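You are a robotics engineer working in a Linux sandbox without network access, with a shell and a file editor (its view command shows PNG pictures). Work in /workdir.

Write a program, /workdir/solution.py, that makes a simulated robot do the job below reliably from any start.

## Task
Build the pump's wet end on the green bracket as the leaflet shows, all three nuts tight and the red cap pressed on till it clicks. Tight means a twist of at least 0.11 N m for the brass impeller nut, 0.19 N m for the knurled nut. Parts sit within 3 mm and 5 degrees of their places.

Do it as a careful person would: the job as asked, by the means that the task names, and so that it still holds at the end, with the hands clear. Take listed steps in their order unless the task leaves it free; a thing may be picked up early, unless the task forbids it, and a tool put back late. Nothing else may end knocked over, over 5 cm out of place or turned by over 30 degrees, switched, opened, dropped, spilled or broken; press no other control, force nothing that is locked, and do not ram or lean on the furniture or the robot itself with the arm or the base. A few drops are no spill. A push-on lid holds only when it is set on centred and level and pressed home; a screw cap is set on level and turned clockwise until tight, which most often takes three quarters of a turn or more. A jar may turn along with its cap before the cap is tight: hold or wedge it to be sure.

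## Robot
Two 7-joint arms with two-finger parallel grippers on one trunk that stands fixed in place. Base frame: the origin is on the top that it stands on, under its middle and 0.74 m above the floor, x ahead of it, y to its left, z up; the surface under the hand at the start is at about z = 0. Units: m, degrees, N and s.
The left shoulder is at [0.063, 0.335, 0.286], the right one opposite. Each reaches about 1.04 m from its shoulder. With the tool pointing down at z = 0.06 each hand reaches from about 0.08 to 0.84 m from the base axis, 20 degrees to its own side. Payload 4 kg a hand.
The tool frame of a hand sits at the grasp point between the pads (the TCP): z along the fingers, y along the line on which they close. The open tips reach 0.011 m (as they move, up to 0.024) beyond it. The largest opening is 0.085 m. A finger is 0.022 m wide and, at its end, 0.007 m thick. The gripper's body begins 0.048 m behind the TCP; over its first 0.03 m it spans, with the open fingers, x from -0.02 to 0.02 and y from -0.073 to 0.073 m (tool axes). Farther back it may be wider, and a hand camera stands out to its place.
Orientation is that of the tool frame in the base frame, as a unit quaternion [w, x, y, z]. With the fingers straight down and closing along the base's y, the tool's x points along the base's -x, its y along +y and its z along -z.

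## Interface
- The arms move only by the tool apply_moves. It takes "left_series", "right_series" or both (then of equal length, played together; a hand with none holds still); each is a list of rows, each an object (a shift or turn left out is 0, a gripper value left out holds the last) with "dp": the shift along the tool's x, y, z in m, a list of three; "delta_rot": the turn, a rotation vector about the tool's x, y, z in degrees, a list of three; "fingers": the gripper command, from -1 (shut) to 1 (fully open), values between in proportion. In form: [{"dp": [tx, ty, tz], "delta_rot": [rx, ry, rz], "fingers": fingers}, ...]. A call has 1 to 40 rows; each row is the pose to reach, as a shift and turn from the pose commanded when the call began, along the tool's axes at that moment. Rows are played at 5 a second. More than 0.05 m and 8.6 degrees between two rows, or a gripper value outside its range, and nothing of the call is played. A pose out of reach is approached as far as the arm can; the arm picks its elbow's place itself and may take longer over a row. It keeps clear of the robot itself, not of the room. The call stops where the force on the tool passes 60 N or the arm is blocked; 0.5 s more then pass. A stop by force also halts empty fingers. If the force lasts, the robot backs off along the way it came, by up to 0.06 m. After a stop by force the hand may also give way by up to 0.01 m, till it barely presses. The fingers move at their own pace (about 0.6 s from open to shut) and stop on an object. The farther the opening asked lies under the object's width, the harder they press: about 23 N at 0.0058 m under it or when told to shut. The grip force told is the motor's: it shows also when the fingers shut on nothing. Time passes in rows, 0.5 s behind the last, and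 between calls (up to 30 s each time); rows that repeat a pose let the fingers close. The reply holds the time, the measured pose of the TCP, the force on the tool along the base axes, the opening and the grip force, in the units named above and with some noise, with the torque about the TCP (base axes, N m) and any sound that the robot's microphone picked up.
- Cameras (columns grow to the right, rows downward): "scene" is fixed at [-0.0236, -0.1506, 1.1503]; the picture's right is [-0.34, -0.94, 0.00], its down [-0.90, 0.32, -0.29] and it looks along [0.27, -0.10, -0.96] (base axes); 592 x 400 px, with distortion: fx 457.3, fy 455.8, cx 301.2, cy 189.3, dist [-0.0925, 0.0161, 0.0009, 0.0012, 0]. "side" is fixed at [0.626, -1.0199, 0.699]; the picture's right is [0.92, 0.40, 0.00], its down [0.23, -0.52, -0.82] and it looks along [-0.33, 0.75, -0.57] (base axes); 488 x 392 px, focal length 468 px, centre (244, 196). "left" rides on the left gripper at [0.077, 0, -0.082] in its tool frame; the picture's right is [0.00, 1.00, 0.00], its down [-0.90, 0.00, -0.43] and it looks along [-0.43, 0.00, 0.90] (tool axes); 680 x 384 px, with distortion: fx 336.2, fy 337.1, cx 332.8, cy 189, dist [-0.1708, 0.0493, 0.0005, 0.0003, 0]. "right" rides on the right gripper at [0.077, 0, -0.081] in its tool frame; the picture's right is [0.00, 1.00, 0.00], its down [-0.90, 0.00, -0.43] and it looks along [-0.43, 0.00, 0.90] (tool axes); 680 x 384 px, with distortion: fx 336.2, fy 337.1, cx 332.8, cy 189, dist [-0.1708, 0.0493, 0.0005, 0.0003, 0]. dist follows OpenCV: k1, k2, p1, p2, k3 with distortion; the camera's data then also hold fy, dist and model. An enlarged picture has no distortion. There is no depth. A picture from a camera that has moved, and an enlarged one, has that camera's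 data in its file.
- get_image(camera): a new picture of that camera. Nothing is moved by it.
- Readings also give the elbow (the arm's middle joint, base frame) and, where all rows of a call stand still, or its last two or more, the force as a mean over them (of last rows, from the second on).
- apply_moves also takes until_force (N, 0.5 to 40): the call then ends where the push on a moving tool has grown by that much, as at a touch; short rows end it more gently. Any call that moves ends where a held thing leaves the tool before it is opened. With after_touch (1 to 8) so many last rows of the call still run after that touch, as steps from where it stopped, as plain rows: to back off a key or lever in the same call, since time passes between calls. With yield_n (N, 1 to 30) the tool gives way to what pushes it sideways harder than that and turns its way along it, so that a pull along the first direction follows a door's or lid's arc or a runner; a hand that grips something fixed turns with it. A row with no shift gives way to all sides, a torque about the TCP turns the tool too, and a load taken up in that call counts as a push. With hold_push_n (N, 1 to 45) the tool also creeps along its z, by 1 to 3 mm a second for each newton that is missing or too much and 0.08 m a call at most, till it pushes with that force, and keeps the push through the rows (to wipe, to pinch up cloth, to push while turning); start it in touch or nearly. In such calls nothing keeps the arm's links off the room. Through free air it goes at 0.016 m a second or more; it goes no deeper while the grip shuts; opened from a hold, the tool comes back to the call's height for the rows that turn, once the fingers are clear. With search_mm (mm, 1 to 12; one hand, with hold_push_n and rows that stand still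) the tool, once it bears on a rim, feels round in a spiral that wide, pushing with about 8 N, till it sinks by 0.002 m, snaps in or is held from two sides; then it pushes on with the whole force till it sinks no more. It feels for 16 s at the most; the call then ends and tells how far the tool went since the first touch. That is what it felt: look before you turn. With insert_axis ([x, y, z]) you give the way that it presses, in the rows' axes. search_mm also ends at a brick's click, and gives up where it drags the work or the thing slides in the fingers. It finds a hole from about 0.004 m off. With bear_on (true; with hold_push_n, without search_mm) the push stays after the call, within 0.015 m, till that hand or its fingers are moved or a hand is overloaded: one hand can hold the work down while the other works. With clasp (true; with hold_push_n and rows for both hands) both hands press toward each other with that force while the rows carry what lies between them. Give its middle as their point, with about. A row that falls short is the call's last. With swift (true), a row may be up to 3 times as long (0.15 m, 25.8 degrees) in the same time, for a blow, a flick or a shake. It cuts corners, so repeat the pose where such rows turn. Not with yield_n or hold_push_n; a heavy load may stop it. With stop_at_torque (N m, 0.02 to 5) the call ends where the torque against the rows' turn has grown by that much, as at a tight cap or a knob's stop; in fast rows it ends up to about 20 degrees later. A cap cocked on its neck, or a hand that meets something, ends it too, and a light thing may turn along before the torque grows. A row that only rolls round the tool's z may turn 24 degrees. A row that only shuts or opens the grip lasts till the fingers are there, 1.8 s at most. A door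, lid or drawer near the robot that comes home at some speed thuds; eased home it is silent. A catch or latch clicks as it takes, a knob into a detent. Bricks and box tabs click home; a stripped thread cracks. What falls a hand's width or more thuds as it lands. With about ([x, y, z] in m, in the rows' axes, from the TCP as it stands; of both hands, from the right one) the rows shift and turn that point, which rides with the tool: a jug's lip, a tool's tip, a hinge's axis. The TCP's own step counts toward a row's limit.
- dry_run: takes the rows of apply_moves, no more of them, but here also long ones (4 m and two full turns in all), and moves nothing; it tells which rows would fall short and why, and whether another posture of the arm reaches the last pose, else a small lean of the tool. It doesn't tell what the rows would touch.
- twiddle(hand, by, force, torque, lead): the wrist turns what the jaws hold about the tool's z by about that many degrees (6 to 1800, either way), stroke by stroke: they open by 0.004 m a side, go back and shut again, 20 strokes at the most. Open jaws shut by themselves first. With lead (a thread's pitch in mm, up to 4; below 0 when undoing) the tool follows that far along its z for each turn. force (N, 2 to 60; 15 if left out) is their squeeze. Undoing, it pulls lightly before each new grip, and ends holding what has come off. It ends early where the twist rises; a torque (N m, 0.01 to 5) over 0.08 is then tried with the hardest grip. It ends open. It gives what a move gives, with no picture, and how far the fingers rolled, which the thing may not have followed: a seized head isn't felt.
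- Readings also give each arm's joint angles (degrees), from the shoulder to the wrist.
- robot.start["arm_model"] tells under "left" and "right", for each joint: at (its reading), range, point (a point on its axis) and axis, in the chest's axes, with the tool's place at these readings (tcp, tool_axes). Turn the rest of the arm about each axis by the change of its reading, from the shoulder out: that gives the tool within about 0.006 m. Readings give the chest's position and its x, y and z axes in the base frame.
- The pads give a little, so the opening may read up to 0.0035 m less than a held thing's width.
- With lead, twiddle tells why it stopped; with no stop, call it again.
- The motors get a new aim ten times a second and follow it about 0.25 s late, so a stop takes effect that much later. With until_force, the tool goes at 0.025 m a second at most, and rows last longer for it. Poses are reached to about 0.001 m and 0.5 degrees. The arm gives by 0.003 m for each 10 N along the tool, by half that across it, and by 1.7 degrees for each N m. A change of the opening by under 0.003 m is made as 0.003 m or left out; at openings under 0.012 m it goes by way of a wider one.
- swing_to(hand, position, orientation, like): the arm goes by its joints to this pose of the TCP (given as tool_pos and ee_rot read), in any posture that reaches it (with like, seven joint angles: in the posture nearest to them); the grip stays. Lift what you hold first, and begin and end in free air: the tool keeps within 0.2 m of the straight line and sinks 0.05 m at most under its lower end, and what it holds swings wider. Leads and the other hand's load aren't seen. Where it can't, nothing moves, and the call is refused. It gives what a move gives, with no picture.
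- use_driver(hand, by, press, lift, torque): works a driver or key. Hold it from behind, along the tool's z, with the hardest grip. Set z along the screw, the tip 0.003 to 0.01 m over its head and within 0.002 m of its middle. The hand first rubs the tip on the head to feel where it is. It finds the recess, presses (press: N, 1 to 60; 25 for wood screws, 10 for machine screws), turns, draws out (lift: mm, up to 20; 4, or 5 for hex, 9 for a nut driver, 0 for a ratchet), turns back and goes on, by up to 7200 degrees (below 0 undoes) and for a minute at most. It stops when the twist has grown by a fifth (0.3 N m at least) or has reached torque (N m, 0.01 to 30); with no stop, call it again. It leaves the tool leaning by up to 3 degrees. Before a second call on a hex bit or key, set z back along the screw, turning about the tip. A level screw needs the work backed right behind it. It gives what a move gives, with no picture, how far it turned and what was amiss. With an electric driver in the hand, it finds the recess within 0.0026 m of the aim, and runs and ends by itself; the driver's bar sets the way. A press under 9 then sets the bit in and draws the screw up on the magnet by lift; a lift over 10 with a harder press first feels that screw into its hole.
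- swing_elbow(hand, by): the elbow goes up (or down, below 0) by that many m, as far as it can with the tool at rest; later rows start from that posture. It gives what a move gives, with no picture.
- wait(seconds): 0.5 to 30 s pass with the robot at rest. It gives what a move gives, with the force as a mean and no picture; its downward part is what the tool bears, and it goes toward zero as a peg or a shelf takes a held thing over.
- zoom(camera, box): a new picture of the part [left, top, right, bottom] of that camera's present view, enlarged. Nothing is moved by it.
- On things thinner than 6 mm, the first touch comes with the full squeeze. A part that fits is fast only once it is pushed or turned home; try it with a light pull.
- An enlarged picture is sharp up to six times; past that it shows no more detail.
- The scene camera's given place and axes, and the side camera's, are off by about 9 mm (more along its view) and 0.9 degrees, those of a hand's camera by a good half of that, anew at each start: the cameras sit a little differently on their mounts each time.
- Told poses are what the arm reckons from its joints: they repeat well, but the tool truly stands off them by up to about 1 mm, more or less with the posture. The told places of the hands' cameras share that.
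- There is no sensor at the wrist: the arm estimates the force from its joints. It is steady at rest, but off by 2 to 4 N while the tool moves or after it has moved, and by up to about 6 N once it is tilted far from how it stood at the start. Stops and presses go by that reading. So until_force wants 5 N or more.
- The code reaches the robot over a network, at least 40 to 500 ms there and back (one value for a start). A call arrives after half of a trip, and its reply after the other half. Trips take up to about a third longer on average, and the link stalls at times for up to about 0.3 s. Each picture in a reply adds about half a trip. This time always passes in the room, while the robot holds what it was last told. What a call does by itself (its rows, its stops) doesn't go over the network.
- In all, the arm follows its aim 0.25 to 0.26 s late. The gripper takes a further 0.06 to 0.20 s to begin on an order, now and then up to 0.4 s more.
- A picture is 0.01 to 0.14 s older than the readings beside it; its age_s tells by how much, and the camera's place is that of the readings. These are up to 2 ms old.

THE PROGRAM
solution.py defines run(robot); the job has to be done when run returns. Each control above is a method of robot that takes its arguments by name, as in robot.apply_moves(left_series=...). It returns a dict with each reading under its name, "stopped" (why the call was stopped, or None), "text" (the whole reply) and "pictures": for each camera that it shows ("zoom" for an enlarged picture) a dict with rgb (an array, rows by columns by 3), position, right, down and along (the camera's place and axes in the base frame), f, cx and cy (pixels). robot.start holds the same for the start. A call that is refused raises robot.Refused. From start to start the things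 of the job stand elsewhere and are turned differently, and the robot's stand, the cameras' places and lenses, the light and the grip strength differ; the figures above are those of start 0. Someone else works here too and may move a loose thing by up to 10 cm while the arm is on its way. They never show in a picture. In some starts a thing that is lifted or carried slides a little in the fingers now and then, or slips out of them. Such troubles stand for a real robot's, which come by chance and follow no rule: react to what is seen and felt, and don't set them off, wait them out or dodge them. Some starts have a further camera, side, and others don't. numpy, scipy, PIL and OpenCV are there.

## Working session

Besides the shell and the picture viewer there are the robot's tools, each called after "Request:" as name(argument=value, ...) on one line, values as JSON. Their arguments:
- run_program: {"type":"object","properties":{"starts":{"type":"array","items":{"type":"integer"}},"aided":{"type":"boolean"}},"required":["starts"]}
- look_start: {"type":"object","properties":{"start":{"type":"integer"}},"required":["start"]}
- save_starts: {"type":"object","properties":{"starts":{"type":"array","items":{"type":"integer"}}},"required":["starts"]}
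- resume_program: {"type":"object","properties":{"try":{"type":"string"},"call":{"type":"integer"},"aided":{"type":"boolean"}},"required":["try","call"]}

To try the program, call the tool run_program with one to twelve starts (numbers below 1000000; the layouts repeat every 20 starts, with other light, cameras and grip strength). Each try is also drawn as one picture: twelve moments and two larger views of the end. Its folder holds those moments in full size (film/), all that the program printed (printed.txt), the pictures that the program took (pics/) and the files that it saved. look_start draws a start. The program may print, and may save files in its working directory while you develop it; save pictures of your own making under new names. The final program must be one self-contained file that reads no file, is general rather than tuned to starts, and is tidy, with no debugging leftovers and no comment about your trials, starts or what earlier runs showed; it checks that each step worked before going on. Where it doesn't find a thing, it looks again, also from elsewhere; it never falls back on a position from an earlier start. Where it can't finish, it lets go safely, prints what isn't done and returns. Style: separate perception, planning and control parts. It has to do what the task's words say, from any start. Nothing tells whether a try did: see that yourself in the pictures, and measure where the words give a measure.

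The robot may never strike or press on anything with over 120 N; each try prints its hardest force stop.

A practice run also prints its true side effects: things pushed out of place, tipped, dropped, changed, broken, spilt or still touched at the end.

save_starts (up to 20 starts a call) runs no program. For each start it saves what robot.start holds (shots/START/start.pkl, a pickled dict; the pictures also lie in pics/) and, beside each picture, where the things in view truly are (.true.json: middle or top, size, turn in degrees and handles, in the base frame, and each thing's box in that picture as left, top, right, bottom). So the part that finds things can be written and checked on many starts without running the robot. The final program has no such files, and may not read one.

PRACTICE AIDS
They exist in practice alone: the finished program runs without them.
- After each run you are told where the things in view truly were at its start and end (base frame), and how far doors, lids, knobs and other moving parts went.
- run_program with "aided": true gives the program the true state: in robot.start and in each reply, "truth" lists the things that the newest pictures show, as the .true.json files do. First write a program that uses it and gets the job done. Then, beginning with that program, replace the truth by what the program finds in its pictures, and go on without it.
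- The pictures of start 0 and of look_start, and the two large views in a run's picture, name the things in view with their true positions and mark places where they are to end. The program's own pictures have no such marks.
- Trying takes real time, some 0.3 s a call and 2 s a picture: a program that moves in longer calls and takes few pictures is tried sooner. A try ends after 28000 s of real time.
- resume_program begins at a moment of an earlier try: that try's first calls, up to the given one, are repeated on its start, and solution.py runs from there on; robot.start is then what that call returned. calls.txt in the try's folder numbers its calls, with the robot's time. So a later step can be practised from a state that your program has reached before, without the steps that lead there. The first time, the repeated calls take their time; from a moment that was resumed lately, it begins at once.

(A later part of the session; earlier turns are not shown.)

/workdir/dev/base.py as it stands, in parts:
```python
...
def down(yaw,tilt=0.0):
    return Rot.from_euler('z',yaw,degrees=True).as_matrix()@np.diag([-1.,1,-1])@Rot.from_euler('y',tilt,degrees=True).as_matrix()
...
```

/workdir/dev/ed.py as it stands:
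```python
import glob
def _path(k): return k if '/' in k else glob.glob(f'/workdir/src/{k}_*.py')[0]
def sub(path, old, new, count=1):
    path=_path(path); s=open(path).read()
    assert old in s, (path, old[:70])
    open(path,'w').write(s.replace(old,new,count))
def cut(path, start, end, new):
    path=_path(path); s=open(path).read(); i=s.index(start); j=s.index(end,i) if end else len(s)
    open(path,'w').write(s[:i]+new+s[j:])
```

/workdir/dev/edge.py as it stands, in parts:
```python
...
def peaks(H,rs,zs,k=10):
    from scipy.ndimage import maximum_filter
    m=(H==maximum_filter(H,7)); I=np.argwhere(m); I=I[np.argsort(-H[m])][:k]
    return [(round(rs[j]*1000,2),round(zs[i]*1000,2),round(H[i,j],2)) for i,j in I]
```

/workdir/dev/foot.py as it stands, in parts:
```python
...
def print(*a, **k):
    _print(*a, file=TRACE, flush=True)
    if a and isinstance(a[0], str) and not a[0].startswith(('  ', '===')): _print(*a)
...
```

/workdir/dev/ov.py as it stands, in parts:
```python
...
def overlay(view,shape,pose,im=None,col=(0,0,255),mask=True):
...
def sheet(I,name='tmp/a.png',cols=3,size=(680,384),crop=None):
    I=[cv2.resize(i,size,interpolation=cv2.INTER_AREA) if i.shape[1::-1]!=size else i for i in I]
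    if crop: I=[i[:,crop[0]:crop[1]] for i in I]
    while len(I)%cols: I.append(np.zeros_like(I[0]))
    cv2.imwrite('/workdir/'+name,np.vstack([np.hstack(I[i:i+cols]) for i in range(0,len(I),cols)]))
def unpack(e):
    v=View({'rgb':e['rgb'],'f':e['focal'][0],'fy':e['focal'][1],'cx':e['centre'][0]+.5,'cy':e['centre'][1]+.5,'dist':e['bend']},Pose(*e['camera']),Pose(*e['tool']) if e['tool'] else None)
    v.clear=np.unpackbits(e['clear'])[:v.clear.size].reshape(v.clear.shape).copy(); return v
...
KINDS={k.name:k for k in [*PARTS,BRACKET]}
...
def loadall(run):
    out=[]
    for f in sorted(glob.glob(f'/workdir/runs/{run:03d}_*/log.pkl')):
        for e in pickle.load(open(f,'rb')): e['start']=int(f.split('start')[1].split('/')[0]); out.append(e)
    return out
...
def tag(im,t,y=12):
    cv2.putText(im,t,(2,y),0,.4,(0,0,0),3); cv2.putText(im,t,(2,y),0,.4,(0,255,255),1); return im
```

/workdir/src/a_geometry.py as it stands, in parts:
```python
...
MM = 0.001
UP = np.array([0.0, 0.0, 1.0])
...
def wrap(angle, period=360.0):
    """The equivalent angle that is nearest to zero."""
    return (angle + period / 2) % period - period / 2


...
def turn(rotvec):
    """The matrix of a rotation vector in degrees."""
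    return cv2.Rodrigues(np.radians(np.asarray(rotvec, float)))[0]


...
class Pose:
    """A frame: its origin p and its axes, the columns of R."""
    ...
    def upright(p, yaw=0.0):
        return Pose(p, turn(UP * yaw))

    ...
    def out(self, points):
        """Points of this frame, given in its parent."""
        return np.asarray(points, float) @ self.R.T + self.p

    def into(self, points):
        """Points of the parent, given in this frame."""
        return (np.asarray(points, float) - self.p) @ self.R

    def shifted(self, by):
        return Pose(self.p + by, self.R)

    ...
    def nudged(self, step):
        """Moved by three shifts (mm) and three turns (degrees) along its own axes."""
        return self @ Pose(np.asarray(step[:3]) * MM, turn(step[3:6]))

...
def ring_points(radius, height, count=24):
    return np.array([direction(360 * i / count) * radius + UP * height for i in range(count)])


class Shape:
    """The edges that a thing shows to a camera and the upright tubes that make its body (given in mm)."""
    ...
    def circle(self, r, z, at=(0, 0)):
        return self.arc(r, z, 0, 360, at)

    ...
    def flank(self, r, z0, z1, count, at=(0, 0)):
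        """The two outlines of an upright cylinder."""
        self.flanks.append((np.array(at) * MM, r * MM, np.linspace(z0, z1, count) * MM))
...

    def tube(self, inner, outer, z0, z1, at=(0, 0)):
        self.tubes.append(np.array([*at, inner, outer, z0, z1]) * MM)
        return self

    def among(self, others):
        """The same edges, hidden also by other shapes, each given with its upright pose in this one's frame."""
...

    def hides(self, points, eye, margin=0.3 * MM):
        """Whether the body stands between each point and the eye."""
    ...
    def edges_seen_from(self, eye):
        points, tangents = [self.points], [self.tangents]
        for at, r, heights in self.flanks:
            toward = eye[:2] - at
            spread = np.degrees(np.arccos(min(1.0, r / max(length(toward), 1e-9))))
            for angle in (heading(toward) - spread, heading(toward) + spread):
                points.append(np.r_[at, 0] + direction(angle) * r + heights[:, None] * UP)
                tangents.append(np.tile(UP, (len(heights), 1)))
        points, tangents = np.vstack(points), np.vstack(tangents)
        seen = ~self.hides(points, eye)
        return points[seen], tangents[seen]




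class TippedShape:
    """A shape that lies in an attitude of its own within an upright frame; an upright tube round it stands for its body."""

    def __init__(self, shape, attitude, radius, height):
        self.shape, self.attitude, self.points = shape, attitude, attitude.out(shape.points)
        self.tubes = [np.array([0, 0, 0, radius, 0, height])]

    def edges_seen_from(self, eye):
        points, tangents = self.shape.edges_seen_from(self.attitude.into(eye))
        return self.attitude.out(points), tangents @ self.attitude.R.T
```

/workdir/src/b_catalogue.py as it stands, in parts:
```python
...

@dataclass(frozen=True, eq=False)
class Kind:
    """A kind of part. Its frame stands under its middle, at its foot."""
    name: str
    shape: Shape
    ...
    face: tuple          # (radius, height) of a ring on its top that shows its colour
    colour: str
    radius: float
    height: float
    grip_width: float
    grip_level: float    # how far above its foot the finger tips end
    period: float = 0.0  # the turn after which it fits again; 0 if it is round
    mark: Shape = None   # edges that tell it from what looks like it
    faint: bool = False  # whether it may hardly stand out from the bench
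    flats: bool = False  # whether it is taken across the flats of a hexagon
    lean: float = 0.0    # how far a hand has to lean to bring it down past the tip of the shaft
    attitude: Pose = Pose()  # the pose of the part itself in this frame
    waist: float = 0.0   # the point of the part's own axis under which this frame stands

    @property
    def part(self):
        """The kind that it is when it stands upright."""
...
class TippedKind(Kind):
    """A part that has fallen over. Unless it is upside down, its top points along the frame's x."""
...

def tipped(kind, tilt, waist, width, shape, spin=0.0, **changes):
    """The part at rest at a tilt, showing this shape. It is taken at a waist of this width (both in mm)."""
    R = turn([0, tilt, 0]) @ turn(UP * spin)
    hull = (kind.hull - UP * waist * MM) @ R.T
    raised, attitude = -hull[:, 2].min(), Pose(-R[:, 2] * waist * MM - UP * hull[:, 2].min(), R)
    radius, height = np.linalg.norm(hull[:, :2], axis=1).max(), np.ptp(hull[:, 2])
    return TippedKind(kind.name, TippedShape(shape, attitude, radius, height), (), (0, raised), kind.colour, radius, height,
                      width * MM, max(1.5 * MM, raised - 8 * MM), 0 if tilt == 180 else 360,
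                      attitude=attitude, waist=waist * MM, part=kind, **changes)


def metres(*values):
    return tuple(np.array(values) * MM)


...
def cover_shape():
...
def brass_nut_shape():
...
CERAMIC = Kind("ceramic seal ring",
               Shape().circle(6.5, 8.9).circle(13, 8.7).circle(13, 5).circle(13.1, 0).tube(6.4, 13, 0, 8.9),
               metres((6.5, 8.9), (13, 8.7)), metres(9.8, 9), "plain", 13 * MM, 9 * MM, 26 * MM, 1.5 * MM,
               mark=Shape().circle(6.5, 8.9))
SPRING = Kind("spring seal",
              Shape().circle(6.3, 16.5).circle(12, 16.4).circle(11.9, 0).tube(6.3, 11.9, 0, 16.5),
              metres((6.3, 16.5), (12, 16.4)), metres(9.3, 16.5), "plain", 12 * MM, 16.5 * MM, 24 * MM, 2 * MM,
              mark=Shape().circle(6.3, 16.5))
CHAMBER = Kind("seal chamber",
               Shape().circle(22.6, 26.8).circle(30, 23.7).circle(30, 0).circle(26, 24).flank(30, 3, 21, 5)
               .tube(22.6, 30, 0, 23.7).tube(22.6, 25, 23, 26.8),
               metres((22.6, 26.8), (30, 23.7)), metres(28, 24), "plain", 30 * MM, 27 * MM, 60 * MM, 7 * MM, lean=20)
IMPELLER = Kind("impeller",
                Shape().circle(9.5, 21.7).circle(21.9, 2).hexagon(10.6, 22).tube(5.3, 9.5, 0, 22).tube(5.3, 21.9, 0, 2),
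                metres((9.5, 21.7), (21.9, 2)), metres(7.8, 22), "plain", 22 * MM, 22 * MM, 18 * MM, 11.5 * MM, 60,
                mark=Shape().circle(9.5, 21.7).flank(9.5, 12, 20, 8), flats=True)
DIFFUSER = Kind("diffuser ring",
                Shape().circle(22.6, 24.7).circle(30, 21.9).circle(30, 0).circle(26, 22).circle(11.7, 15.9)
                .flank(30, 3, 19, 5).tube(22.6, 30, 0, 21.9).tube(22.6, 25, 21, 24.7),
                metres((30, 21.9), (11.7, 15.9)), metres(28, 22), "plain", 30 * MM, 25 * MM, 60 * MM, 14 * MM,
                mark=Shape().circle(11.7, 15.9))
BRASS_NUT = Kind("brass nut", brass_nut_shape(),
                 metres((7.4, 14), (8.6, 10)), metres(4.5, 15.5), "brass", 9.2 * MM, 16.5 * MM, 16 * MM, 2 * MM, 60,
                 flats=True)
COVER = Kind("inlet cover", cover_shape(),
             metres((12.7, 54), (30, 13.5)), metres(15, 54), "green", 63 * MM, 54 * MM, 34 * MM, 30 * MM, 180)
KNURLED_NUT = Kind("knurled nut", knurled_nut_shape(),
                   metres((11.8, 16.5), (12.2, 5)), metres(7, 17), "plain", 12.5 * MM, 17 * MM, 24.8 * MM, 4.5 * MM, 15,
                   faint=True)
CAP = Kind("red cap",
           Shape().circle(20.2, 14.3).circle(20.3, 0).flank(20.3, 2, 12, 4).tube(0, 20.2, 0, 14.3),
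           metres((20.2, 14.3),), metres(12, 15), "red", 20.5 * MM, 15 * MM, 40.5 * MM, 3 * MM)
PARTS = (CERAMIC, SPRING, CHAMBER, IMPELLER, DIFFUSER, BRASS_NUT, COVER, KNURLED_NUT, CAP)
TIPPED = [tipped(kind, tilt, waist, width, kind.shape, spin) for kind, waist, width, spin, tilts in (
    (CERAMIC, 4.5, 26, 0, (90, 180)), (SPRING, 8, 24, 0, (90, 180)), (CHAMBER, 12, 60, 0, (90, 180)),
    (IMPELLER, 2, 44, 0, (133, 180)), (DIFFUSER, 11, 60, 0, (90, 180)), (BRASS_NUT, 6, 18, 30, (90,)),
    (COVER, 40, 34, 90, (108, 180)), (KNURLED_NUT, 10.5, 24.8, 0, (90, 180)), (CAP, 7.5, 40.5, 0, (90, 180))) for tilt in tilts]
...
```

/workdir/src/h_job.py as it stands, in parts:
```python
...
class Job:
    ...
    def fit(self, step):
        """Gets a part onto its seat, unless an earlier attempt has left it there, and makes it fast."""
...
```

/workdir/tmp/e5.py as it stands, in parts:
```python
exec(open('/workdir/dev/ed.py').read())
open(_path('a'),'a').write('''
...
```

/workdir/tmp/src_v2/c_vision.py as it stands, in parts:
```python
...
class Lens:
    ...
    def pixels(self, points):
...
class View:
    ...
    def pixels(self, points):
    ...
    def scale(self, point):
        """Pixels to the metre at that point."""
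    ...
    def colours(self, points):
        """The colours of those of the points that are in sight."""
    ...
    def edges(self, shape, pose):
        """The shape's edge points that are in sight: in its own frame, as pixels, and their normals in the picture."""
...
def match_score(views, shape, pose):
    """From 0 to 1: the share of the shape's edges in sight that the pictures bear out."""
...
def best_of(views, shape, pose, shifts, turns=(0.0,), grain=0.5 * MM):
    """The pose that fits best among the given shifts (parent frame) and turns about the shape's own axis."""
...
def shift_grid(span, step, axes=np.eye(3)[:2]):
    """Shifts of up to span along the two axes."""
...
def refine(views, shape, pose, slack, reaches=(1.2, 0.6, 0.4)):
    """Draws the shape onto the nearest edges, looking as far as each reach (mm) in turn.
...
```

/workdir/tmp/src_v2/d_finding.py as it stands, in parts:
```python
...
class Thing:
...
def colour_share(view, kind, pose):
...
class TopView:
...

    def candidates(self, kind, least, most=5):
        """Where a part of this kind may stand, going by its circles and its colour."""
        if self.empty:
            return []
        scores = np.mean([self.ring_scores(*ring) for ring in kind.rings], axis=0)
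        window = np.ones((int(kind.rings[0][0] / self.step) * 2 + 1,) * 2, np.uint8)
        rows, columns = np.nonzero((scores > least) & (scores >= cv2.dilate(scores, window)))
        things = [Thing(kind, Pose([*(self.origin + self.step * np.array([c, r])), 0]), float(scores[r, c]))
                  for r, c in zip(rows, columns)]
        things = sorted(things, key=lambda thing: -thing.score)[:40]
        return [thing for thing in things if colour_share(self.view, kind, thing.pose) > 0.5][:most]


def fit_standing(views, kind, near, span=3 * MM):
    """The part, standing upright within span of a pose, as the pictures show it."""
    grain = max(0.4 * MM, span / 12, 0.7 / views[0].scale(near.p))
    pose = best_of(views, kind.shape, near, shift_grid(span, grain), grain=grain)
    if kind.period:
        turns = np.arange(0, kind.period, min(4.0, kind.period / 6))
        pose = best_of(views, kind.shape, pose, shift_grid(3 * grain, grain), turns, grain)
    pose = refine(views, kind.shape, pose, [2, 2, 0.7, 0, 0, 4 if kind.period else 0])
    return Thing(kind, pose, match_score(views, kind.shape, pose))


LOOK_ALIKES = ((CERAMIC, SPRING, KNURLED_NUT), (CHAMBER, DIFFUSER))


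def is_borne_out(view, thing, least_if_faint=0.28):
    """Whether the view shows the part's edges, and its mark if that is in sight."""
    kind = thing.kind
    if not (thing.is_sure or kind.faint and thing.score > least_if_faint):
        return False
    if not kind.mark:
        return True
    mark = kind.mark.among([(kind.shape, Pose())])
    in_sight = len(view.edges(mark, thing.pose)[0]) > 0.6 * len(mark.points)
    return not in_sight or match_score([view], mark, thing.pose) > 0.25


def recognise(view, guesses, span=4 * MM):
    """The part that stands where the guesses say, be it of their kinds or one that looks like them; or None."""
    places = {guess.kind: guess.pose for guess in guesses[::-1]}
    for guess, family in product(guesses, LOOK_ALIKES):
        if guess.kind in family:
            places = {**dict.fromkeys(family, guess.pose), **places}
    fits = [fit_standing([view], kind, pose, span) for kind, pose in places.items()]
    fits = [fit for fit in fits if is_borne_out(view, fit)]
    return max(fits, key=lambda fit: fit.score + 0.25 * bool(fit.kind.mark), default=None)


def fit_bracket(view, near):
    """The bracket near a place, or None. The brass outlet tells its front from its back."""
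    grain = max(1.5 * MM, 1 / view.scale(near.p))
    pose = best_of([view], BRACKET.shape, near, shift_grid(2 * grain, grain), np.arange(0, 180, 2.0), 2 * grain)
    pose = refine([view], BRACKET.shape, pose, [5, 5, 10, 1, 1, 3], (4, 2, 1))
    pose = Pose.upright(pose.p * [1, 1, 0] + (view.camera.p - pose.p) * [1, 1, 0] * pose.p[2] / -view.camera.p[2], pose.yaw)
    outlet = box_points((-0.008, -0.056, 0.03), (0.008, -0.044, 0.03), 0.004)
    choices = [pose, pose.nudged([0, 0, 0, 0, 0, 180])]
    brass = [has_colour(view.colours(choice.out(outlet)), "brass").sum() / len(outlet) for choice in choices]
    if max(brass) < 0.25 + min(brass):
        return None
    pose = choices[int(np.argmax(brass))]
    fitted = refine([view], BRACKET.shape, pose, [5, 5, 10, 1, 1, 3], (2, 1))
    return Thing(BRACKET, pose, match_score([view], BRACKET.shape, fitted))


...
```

```bash
cd /workdir && cat > tmp/t.py <<'E'
exec(open('/workdir/dev/ov.py').read())
L=[e for e in loadall(25) if e['tag']=='tip']
I=[tag(cv2.resize(e['rgb'][:,148:532,::-1],(200,200),interpolation=cv2.INTER_AREA),f"{i} "+e['kind']+str(e['truth'] and e['truth']['tilt'])) for i,e in enumerate(L)]
sheet(I,cols=8,size=(200,200))
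E
python tmp/t.py; grep -B8 "left the tool" runs/025_start43/trace.txt | cut -c1-200 | sed "s/ q=\[[^]]*\]//"
```

```text
  #240 t=400.2 apply l n=2  p=[226.6, 706.9, 39.5] yaw=152.5 F=[1.2, -1.4, 2.1] w=68.5 
  #241 t=401.2 apply l n=2  p=[226.3, 706.9, 95.2] yaw=152.6 F=[-0.1, 0.2, -0.8] w=68.5 
  #243 t=406.2 apply l n=18  p=[221.4, 656.1, 145.2] yaw=-115.8 F=[-1.5, 0.8, -1.5] w=68.5 
  #247 t=409.7 apply l n=12  p=[241.9, 697.7, 114.9] yaw=-165.8 F=[-0.8, -2.9, 1.8] w=68.5 
  #251 t=413.2 apply l n=12  p=[243.3, 697.1, 99.2] yaw=152.6 F=[-1.9, -1.1, -0.8] w=72.5 
  #252 t=414.5 apply l n=3  p=[243.3, 697.2, 73.6] yaw=152.6 F=[-0.5, -1.2, -0.1] w=72.5 
  #253 t=416.5 apply l n=5 {'until_force': 8} p=[242.9, 697.3, 43.8] yaw=152.6 F=[-3.5, -2.7, 0.4] w=72.5 
  #254 t=417.9 apply l n=2  p=[243.0, 697.5, 44.0] yaw=152.6 F=[-2.5, -1.7, 0.0] w=58.7 
  #255 t=419.3 apply l n=2  p=[242.5, 696.9, 98.4] yaw=152.5 F=[-2.4, -2.0, -0.4] w=48.5 {'stopped': 'stopped in row 2 (left hand): the held thing left the tool; the c
```

View /workdir/tmp/a.png

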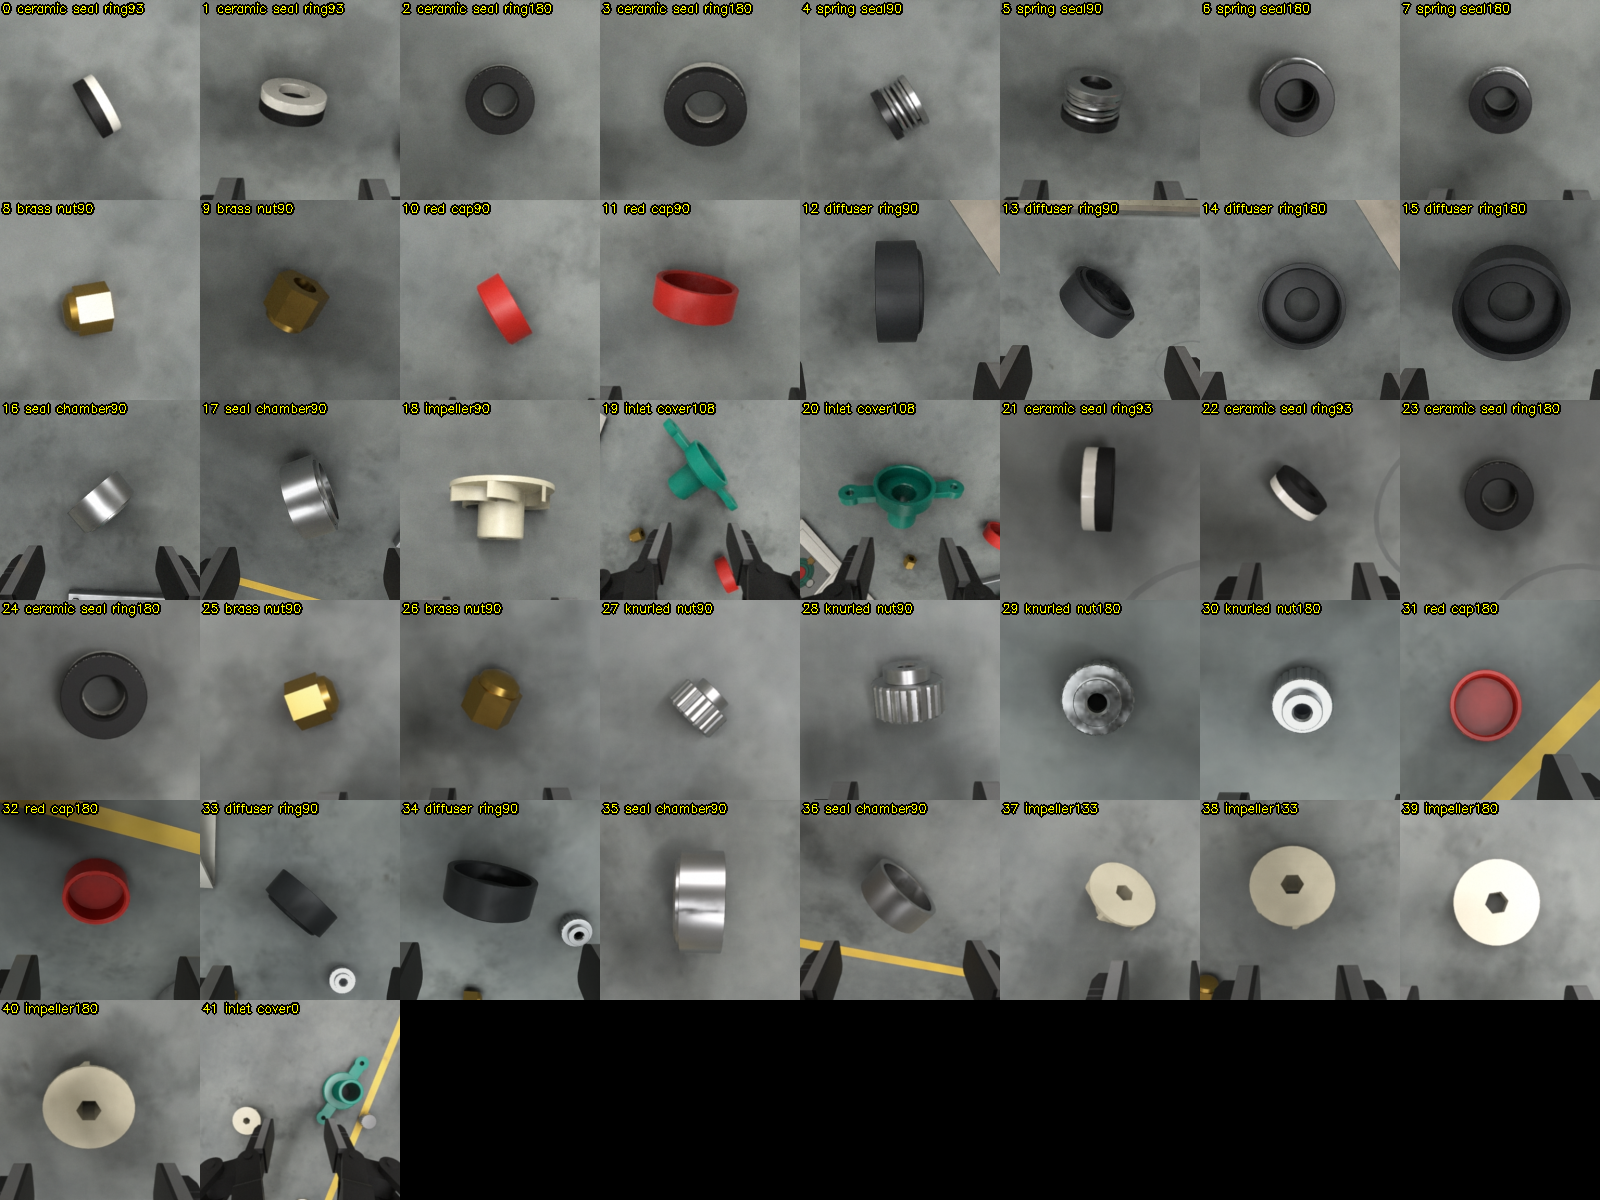

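```bash
cd /workdir && cat > tmp/e.py <<'E'
exec(open('/workdir/dev/ed.py').read())
sub('a','''    def tube(self, inner''','''    def drum(self, r, z0, z1):
        return self.circle(r, z0).circle(r, z1).flank(r, z0 + 1, z1 - 1, int(z1 - z0))

    def tube(self, inner''')
cut('a','''        return points[seen], tangents[seen]



''','class TippedShape','''        return points[seen], tangents[seen]


''')
sub('b','''    faint: bool = False ''','''    dark_foot: bool = False  # whether it stands on a ring of black rubber
    faint: bool = False ''')
cut('b','def tipped(','def metres','''def tipped(kind, tilts, waist, width, edges, mark=None, spin=0.0):
    """The part at rest at each of the tilts, showing these edges. It is taken at a waist of this width (both in mm)."""
    for tilt in tilts:
        R = turn([0, tilt, 0]) @ turn(UP * spin)
        hull = (kind.hull - UP * waist * MM) @ R.T
        raised, radius, height = -hull[:, 2].min(), np.linalg.norm(hull[:, :2], axis=1).max(), np.ptp(hull[:, 2])
        attitude = Pose(UP * raised - R[:, 2] * waist * MM, R)
        shape, its_mark = (part and TippedShape(part.among([(kind.shape, Pose())]), attitude, radius, height) for part in (edges, mark))
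        yield TippedKind(kind.name, shape, (), (), kind.colour, radius, height, width * MM, max(1.5 * MM, raised - 9 * MM),
                         0 if tilt == 180 else 360, its_mark, attitude=attitude, waist=waist * MM, part=kind)


''')
sub('b','mark=Shape().circle(6.5, 8.9))','mark=Shape().circle(6.5, 8.9), dark_foot=True)')
sub('b','mark=Shape().circle(6.3, 16.5))','mark=Shape().circle(6.3, 16.5), dark_foot=True)')
sub('b','mark=Shape().circle(11.7, 15.9))','mark=Shape().circle(11.7, 15.9).tube(22.6, 25, 0, 24.7))')
cut('b','TIPPED = [','\n\n@dataclass(frozen=True, eq=False)\nclass Step','''TIPPED = (*tipped(CERAMIC, (92, 180), 4.5, 26, Shape().drum(13, 0, 8.7).circle(13, 5).circle(6.5, 8.9).circle(6.6, 0)),
          *tipped(SPRING, (90, 180), 8, 24, Shape().drum(11.9, 0, 16.4).circle(11.9, 4).circle(6.3, 16.5).circle(6.3, 0)),
          *tipped(CHAMBER, (90, 180), 12, 60, Shape().drum(30, 0, 23.7).circle(25, 26.8).circle(25.5, 0), Shape().circle(25.5, 0)),
          *tipped(DIFFUSER, (90, 180), 11, 60, Shape().drum(30, 0, 21.9).circle(25, 24.7).circle(25.5, 0), Shape().circle(25.5, 0)),
          *tipped(IMPELLER, (90, 133, 180), 2, 44, Shape().circle(21.9, 0).circle(5.7, 0).circle(9.5, 21.7).flank(9.5, 10, 21, 10)),
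          *tipped(BRASS_NUT, (90,), 6, 18, brass_nut_shape().circle(4, 0).circle(5, 16), spin=30),
          *tipped(COVER, (108,), 40, 34, cover_shape().circle(30, 0).circle(25.5, 0), spin=90),
          *tipped(KNURLED_NUT, (90, 180), 10.5, 24.8, Shape().drum(12.3, 5, 16).drum(7, 0, 5).circle(3, 0), Shape().circle(7, 0).circle(3, 0)),
          *tipped(CAP, (90, 180), 7.5, 40.5, Shape().drum(20.3, 0, 14.5).circle(17.4, 0), Shape().circle(17.4, 0)))
''')
cut('d','def fit_standing(','def fit_bracket(','''def fit_standing(views, kind, near, span=3 * MM):
    """The part, standing within span of a pose, as the pictures show it. If it lies on its side, it points about as the pose does."""
    grain, pose = max(0.4 * MM, span / 12, 0.7 / views[0].scale(near.p)), near
    if kind.period == 360:
        pose = best_of(views, kind.shape, pose, shift_grid(span, 1.5 * grain), np.arange(-90, 90, 7.5), 1.5 * grain)
        pose = best_of(views, kind.shape, pose, shift_grid(3 * grain, grain), np.arange(-6, 7, 2), grain)
    else:
        pose = best_of(views, kind.shape, pose, shift_grid(span, grain), grain=grain)
        if kind.period:
            turns = np.arange(0, kind.period, min(4.0, kind.period / 6))
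            pose = best_of(views, kind.shape, pose, shift_grid(3 * grain, grain), turns, grain)
    pose = refine(views, kind.shape, pose, [2, 2, 0.7, 0, 0, 4 if kind.period else 0])
    return Thing(kind, pose, match_score(views, kind.shape, pose))


LOOK_ALIKES = ((CERAMIC, SPRING, KNURLED_NUT), (CHAMBER, DIFFUSER))


def shows_mark(view, thing):
    """Whether the view shows the part's mark; None if it has none in sight."""
    kind = thing.kind
    if kind is not kind.part and kind.part.dark_foot:
        pose, foot = thing.pose @ kind.attitude, np.vstack([ring_points(9.5 * MM, 0), ring_points(kind.part.radius, 2 * MM)])
        foot = view.colours(pose.out(foot[~kind.part.shape.hides(foot, pose.into(view.camera.p))]))
        bench = view.colours(thing.pose.out(ring_points(1.5 * kind.radius, 0)))
        return bool(foot.size and bench.size and np.median(foot) < 0.62 * np.median(bench))
    if kind.mark and len(view.edges(kind.mark, thing.pose)[0]) > 0.6 * len(kind.mark.points):
        return match_score([view], kind.mark, thing.pose) > 0.25
    return None


def is_borne_out(view, thing, least_if_faint=0.28):
    """Whether the view shows the part's edges, and its mark if that is in sight."""
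    return (thing.is_sure or thing.kind.faint and thing.score > least_if_faint) and shows_mark(view, thing) is not False


def recognise(view, guesses, span, upset):
    """The part that stands where the guesses say, be it of their kinds or one that looks like them; or None.

    A part of a kind that has been upset may also lie on its side or upside down.
    """
    places = {guess.kind.part: guess.pose for guess in guesses[::-1]}
    for guess, family in product(guesses, LOOK_ALIKES):
        if guess.kind.part in family:
            places = {**dict.fromkeys(family, guess.pose), **places}
    fits = [fit_standing([view], kind, pose, span) for kind, pose in places.items()]
    fits += [fit_standing([view], kind, places[kind.part].nudged([0, 0, 0, 0, 0, by]), span)
             for kind in TIPPED if kind.part in upset and kind.part in places for by in ((0, 180) if kind.period else (0,))]
    fits = [fit for fit in fits if is_borne_out(view, fit)]
    return max(fits, key=lambda fit: fit.score + 0.25 * bool(shows_mark(view, fit)), default=None)


''')
sub('d','''

def fit_standing(''','''
    def lumps(self, kind, most=8):
        """Where a part of this kind may lie in any way, going by edges of all directions that crowd together."""
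        if self.empty:
            return []
        size = min(kind.radius, 0.03) / self.step
        field = self.field * np.linalg.norm(self.field, axis=-1, keepdims=True)
        crowd, drift = (cv2.GaussianBlur(image, (0, 0), 0.8 * size) for image in (np.linalg.norm(field, axis=-1), field))
        return self.peaks(kind, (crowd - 0.8 * np.linalg.norm(drift, axis=-1)) * size / 15, 0.02, size)[:most]


def fit_standing(''')
cut('d','''        window = np.ones((int(kind.rings[0][0]''','''
    def lumps(''','''        things = self.peaks(kind, scores, least, kind.rings[0][0] / self.step)[:40]
        return [thing for thing in things if colour_share(self.view, kind, thing.pose) > 0.5][:most]
''')
sub('d','''    def candidates(self''','''    def peaks(self, kind, scores, least, apart):
        """Parts at the cells that score best within so many cells round them, best first."""
        rows, columns = np.nonzero((scores > least) & (scores >= cv2.dilate(scores, np.ones((int(apart) * 2 + 1,) * 2, np.uint8))))
        things = [Thing(kind, Pose([*(self.origin + self.step * np.array([c, r])), 0]), float(scores[r, c]))
                  for r, c in zip(rows, columns)]
        return sorted(things, key=lambda thing: -thing.score)

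    def candidates(self''')
E
python tmp/e.py; cat > tmp/t.py <<'E'
exec(open('/workdir/dev/ov.py').read()); import time
L=[e for e in loadall(25)+loadall(24) if e['tag']=='tip' and e['truth']]
I=[]; rng=np.random.default_rng(0)
for i,e in enumerate(L):
    v=unpack(e); k=KINDS[e['kind']]; t=e['truth']; c=np.array(t['centre'])*[1,1,0]
    t0=time.time()
    r=recognise(v,[Thing(k,Pose.upright(c+np.r_[rng.uniform(-5e-3,5e-3,2),0],rng.uniform(0,360)))],(12 if k is not COVER else 25)*MM,{k})
    print(i,e['kind'][:8],t['tilt'],'->',r and (r.kind.name[:8],round(r.kind.attitude.tilt),round(r.score,2),shows_mark(v,r),((r.pose.p-c)*1e3).round().tolist(),round(wrap(r.pose.yaw-Pose(*e['pose']).yaw))),round(time.time()-t0,1))
    im=overlay(v,r.kind.shape if r else None,r.pose if r else None)
    I.append(tag(cv2.resize(im[:,148:532],(160,160),interpolation=cv2.INTER_AREA),f"{i}"))
sheet(I,cols=10,size=(160,160))
E
python tmp/t.py
```

```text
0 ceramic  93 -> ('ceramic ', 92, 0.74, True, [1.0, 1.0, 0.0], 0) 0.2
1 ceramic  93 -> ('ceramic ', 92, 0.74, True, [1.0, 2.0, -0.0], 0) 0.3
2 ceramic  180 -> ('ceramic ', 180, 0.75, True, [1.0, 1.0, 1.0], -77) 0.3
3 ceramic  180 -> ('ceramic ', 0, 0.77, True, [1.0, 0.0, 1.0], 88) 0.3
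4 spring s 90 -> ('spring s', 90, 0.5, True, [1.0, 1.0, -0.0], 0) 0.2
5 spring s 90 -> ('spring s', 90, 0.47, True, [1.0, 1.0, -0.0], 0) 0.3
6 spring s 180 -> ('spring s', 0, 0.7, True, [1.0, 0.0, -1.0], 111) 0.3
7 spring s 180 -> ('spring s', 180, 0.65, True, [1.0, 1.0, 0.0], -26) 0.2
8 brass nu 90 -> None 0.2
9 brass nu 90 -> ('brass nu', 90, 0.5, None, [0.0, 0.0, 0.0], 160) 0.2
10 red cap 90 -> ('red cap', 90, 0.75, True, [1.0, 1.0, -0.0], 1) 0.2
11 red cap 90 -> ('red cap', 90, 0.7, True, [1.0, 1.0, 0.0], 1) 0.2
12 diffuser 90 -> ('diffuser', 90, 0.72, None, [1.0, 2.0, 0.0], 0) 0.3
13 diffuser 90 -> ('diffuser', 90, 0.73, None, [1.0, 3.0, -0.0], 0) 0.3
14 diffuser 180 -> ('diffuser', 180, 0.67, True, [-0.0, 1.0, 1.0], -137) 0.3
15 diffuser 180 -> ('diffuser', 180, 0.65, True, [-1.0, 1.0, 0.0], -54) 0.3
16 seal cha 90 -> None 0.2
17 seal cha 90 -> None 0.3
18 impeller 90 -> ('impeller', 90, 0.72, None, [9.0, -1.0, 0.0], -2) 0.3
19 inlet co 108 -> ('inlet co', 108, 0.63, None, [6.0, 12.0, -1.0], -5) 0.4
20 inlet co 108 -> ('inlet co', 108, 0.54, None, [8.0, 13.0, -1.0], -7) 0.4
21 ceramic  93 -> ('ceramic ', 92, 0.74, True, [-1.0, 1.0, 0.0], -1) 0.2
22 ceramic  93 -> ('ceramic ', 92, 0.61, True, [-1.0, 1.0, 0.0], -1) 0.2
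23 ceramic  180 -> ('ceramic ', 180, 0.66, True, [-0.0, 1.0, 1.0], -106) 0.2
24 ceramic  180 -> ('ceramic ', 0, 0.67, True, [-0.0, 1.0, 1.0], 101) 0.2
25 brass nu 90 -> None 0.2
26 brass nu 90 -> None 0.2
27 knurled  90 -> ('knurled ', 90, 0.44, True, [2.0, -2.0, -0.0], -89) 0.2
28 knurled  90 -> ('knurled ', 90, 0.43, True, [2.0, 4.0, -1.0], -89) 0.2
29 knurled  180 -> ('knurled ', 0, 0.46, None, [-0.0, -0.0, -0.0], 167) 0.2
30 knurled  180 -> ('spring s', 0, 0.53, True, [1.0, -1.0, -1.0], -90) 0.2
31 red cap 180 -> ('red cap', 180, 0.83, True, [-0.0, -1.0, -0.0], -1) 0.2
32 red cap 180 -> ('red cap', 180, 0.73, True, [-1.0, -1.0, 0.0], -25) 0.2
33 diffuser 90 -> ('diffuser', 90, 0.69, None, [1.0, -1.0, -1.0], 0) 0.2
34 diffuser 90 -> ('diffuser', 90, 0.7, True, [1.0, -1.0, -1.0], 0) 0.3
35 seal cha 90 -> None 0.3
36 seal cha 90 -> ('seal cha', 90, 0.52, True, [0.0, 0.0, -1.0], 0) 0.3
37 impeller 133 -> ('impeller', 133, 0.76, None, [-3.0, -7.0, -1.0], 14) 0.3
38 impeller 133 -> ('impeller', 133, 0.84, None, [-3.0, -7.0, -0.0], 13) 0.3
39 impeller 180 -> ('impeller', 180, 0.88, None, [0.0, 0.0, -0.0], -29) 0.3
40 impeller 180 -> ('impeller', 180, 0.88, None, [-0.0, -0.0, -0.0], -66) 0.3
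41 inlet co 0 -> ('inlet co', 0, 0.76, None, [-1.0, -0.0, -1.0], -167) 0.4
42 knurled  90 -> ('knurled ', 90, 0.45, True, [8.0, 2.0, -0.0], -90) 0.2
43 knurled  90 -> None 0.2
44 knurled  180 -> ('knurled ', 0, 0.66, None, [2.0, 1.0, 1.0], 51) 0.2
45 knurled  180 -> ('knurled ', 0, 0.42, None, [1.0, -1.0, -1.0], 173) 0.2
46 brass nu 90 -> None 0.1
47 red cap 90 -> ('red cap', 90, 0.77, True, [0.0, 0.0, 1.0], 180) 0.2
48 red cap 90 -> ('red cap', 90, 0.69, None, [-0.0, -0.0, 1.0], 0) 0.2
49 impeller 133 -> ('impeller', 133, 0.72, None, [-6.0, 4.0, -1.0], 12) 0.3
50 impeller 133 -> ('impeller', 133, 0.75, None, [-6.0, 4.0, -1.0], 12) 0.3
51 diffuser 90 -> ('diffuser', 90, 0.54, True, [0.0, -1.0, -1.0], 179) 0.3
52 diffuser 90 -> ('diffuser', 90, 0.67, True, [1.0, -1.0, -1.0], -1) 0.3
53 seal cha 90 -> None 0.3
54 seal cha 90 -> ('seal cha', 90, 0.46, None, [-1.0, 1.0, -0.0], 0) 0.3
```

View /workdir/tmp/a.png

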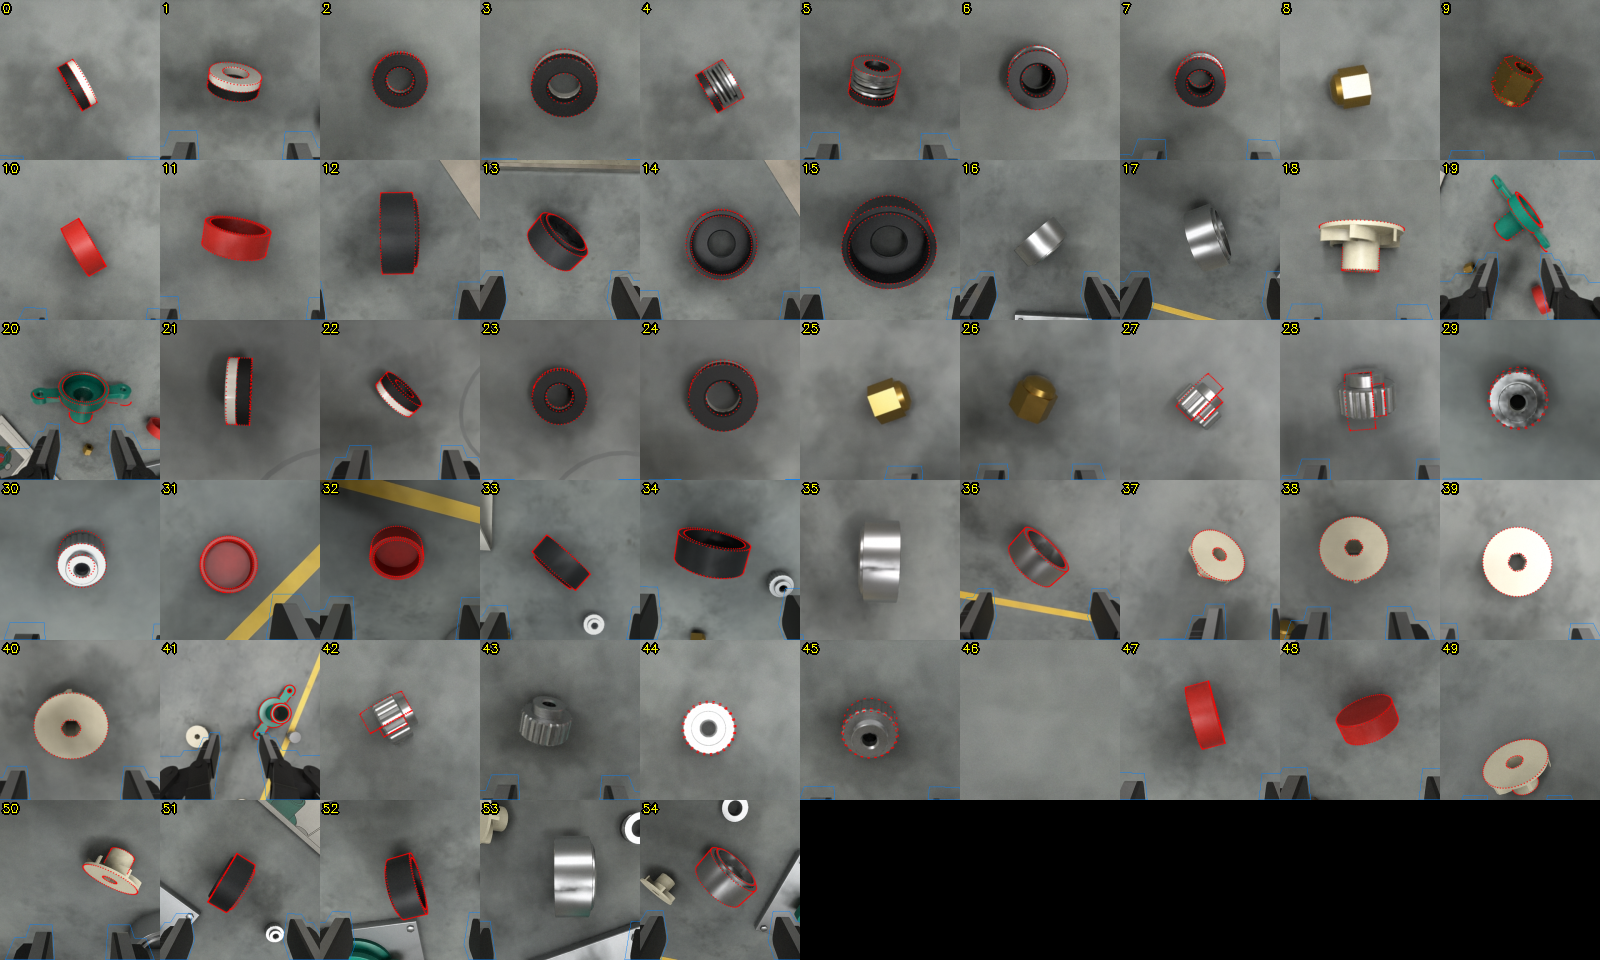

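```bash
cd /workdir && cat > tmp/t2.py <<'E'
exec(open('/workdir/dev/ov.py').read()); import time
L=[e for e in loadall(25)+loadall(24) if e['tag']=='tip' and e['truth']]
I=[]
for i in (8,9,25,26,27,28,42,43,29,30,44,45):
    e=L[i]; v=unpack(e); k=next(t for t in TIPPED if t.name==e['kind'] and round(t.attitude.tilt)==e['truth']['tilt']); c=np.array(e['truth']['centre'])*[1,1,0]
    yaw=Pose(*e['pose']).yaw
    if i in (8,9): yaw+=160
    p=Pose.upright(c,yaw); p=p.shifted(-p.R@(k.attitude.out([0,0,k.part.height/2])*[1,1,0]))
    p=best_of([v],k.shape,p,shift_grid(2*MM,.3*MM),np.arange(-24,25,2))
    p=refine([v],k.shape,p,[2,2,.7,0,0,4])
    s=3; im=cv2.resize(v.rgb[:,:,::-1],None,fx=s,fy=s,interpolation=cv2.INTER_CUBIC)
    for q in v.edges(k.shape,p)[1]: cv2.circle(im,(int((q[0]+.5)*s),int((q[1]+.5)*s)),1,(0,0,255),-1)
    m=((v.pixels(p.out([0,0,.01]))+.5)*s).astype(int); h=int(.021*v.scale(p.p)*s)
    I.append(tag(cv2.resize(im[max(0,m[1]-h):m[1]+h,m[0]-h:m[0]+h],(380,380),interpolation=cv2.INTER_AREA),f"{i} {match_score([v],k.shape,p):.2f} {k.mark and round(match_score([v],k.mark,p),2)}"))
sheet(I,cols=4,size=(380,380))
E
python tmp/t2.py
```

```text
(no output)
```

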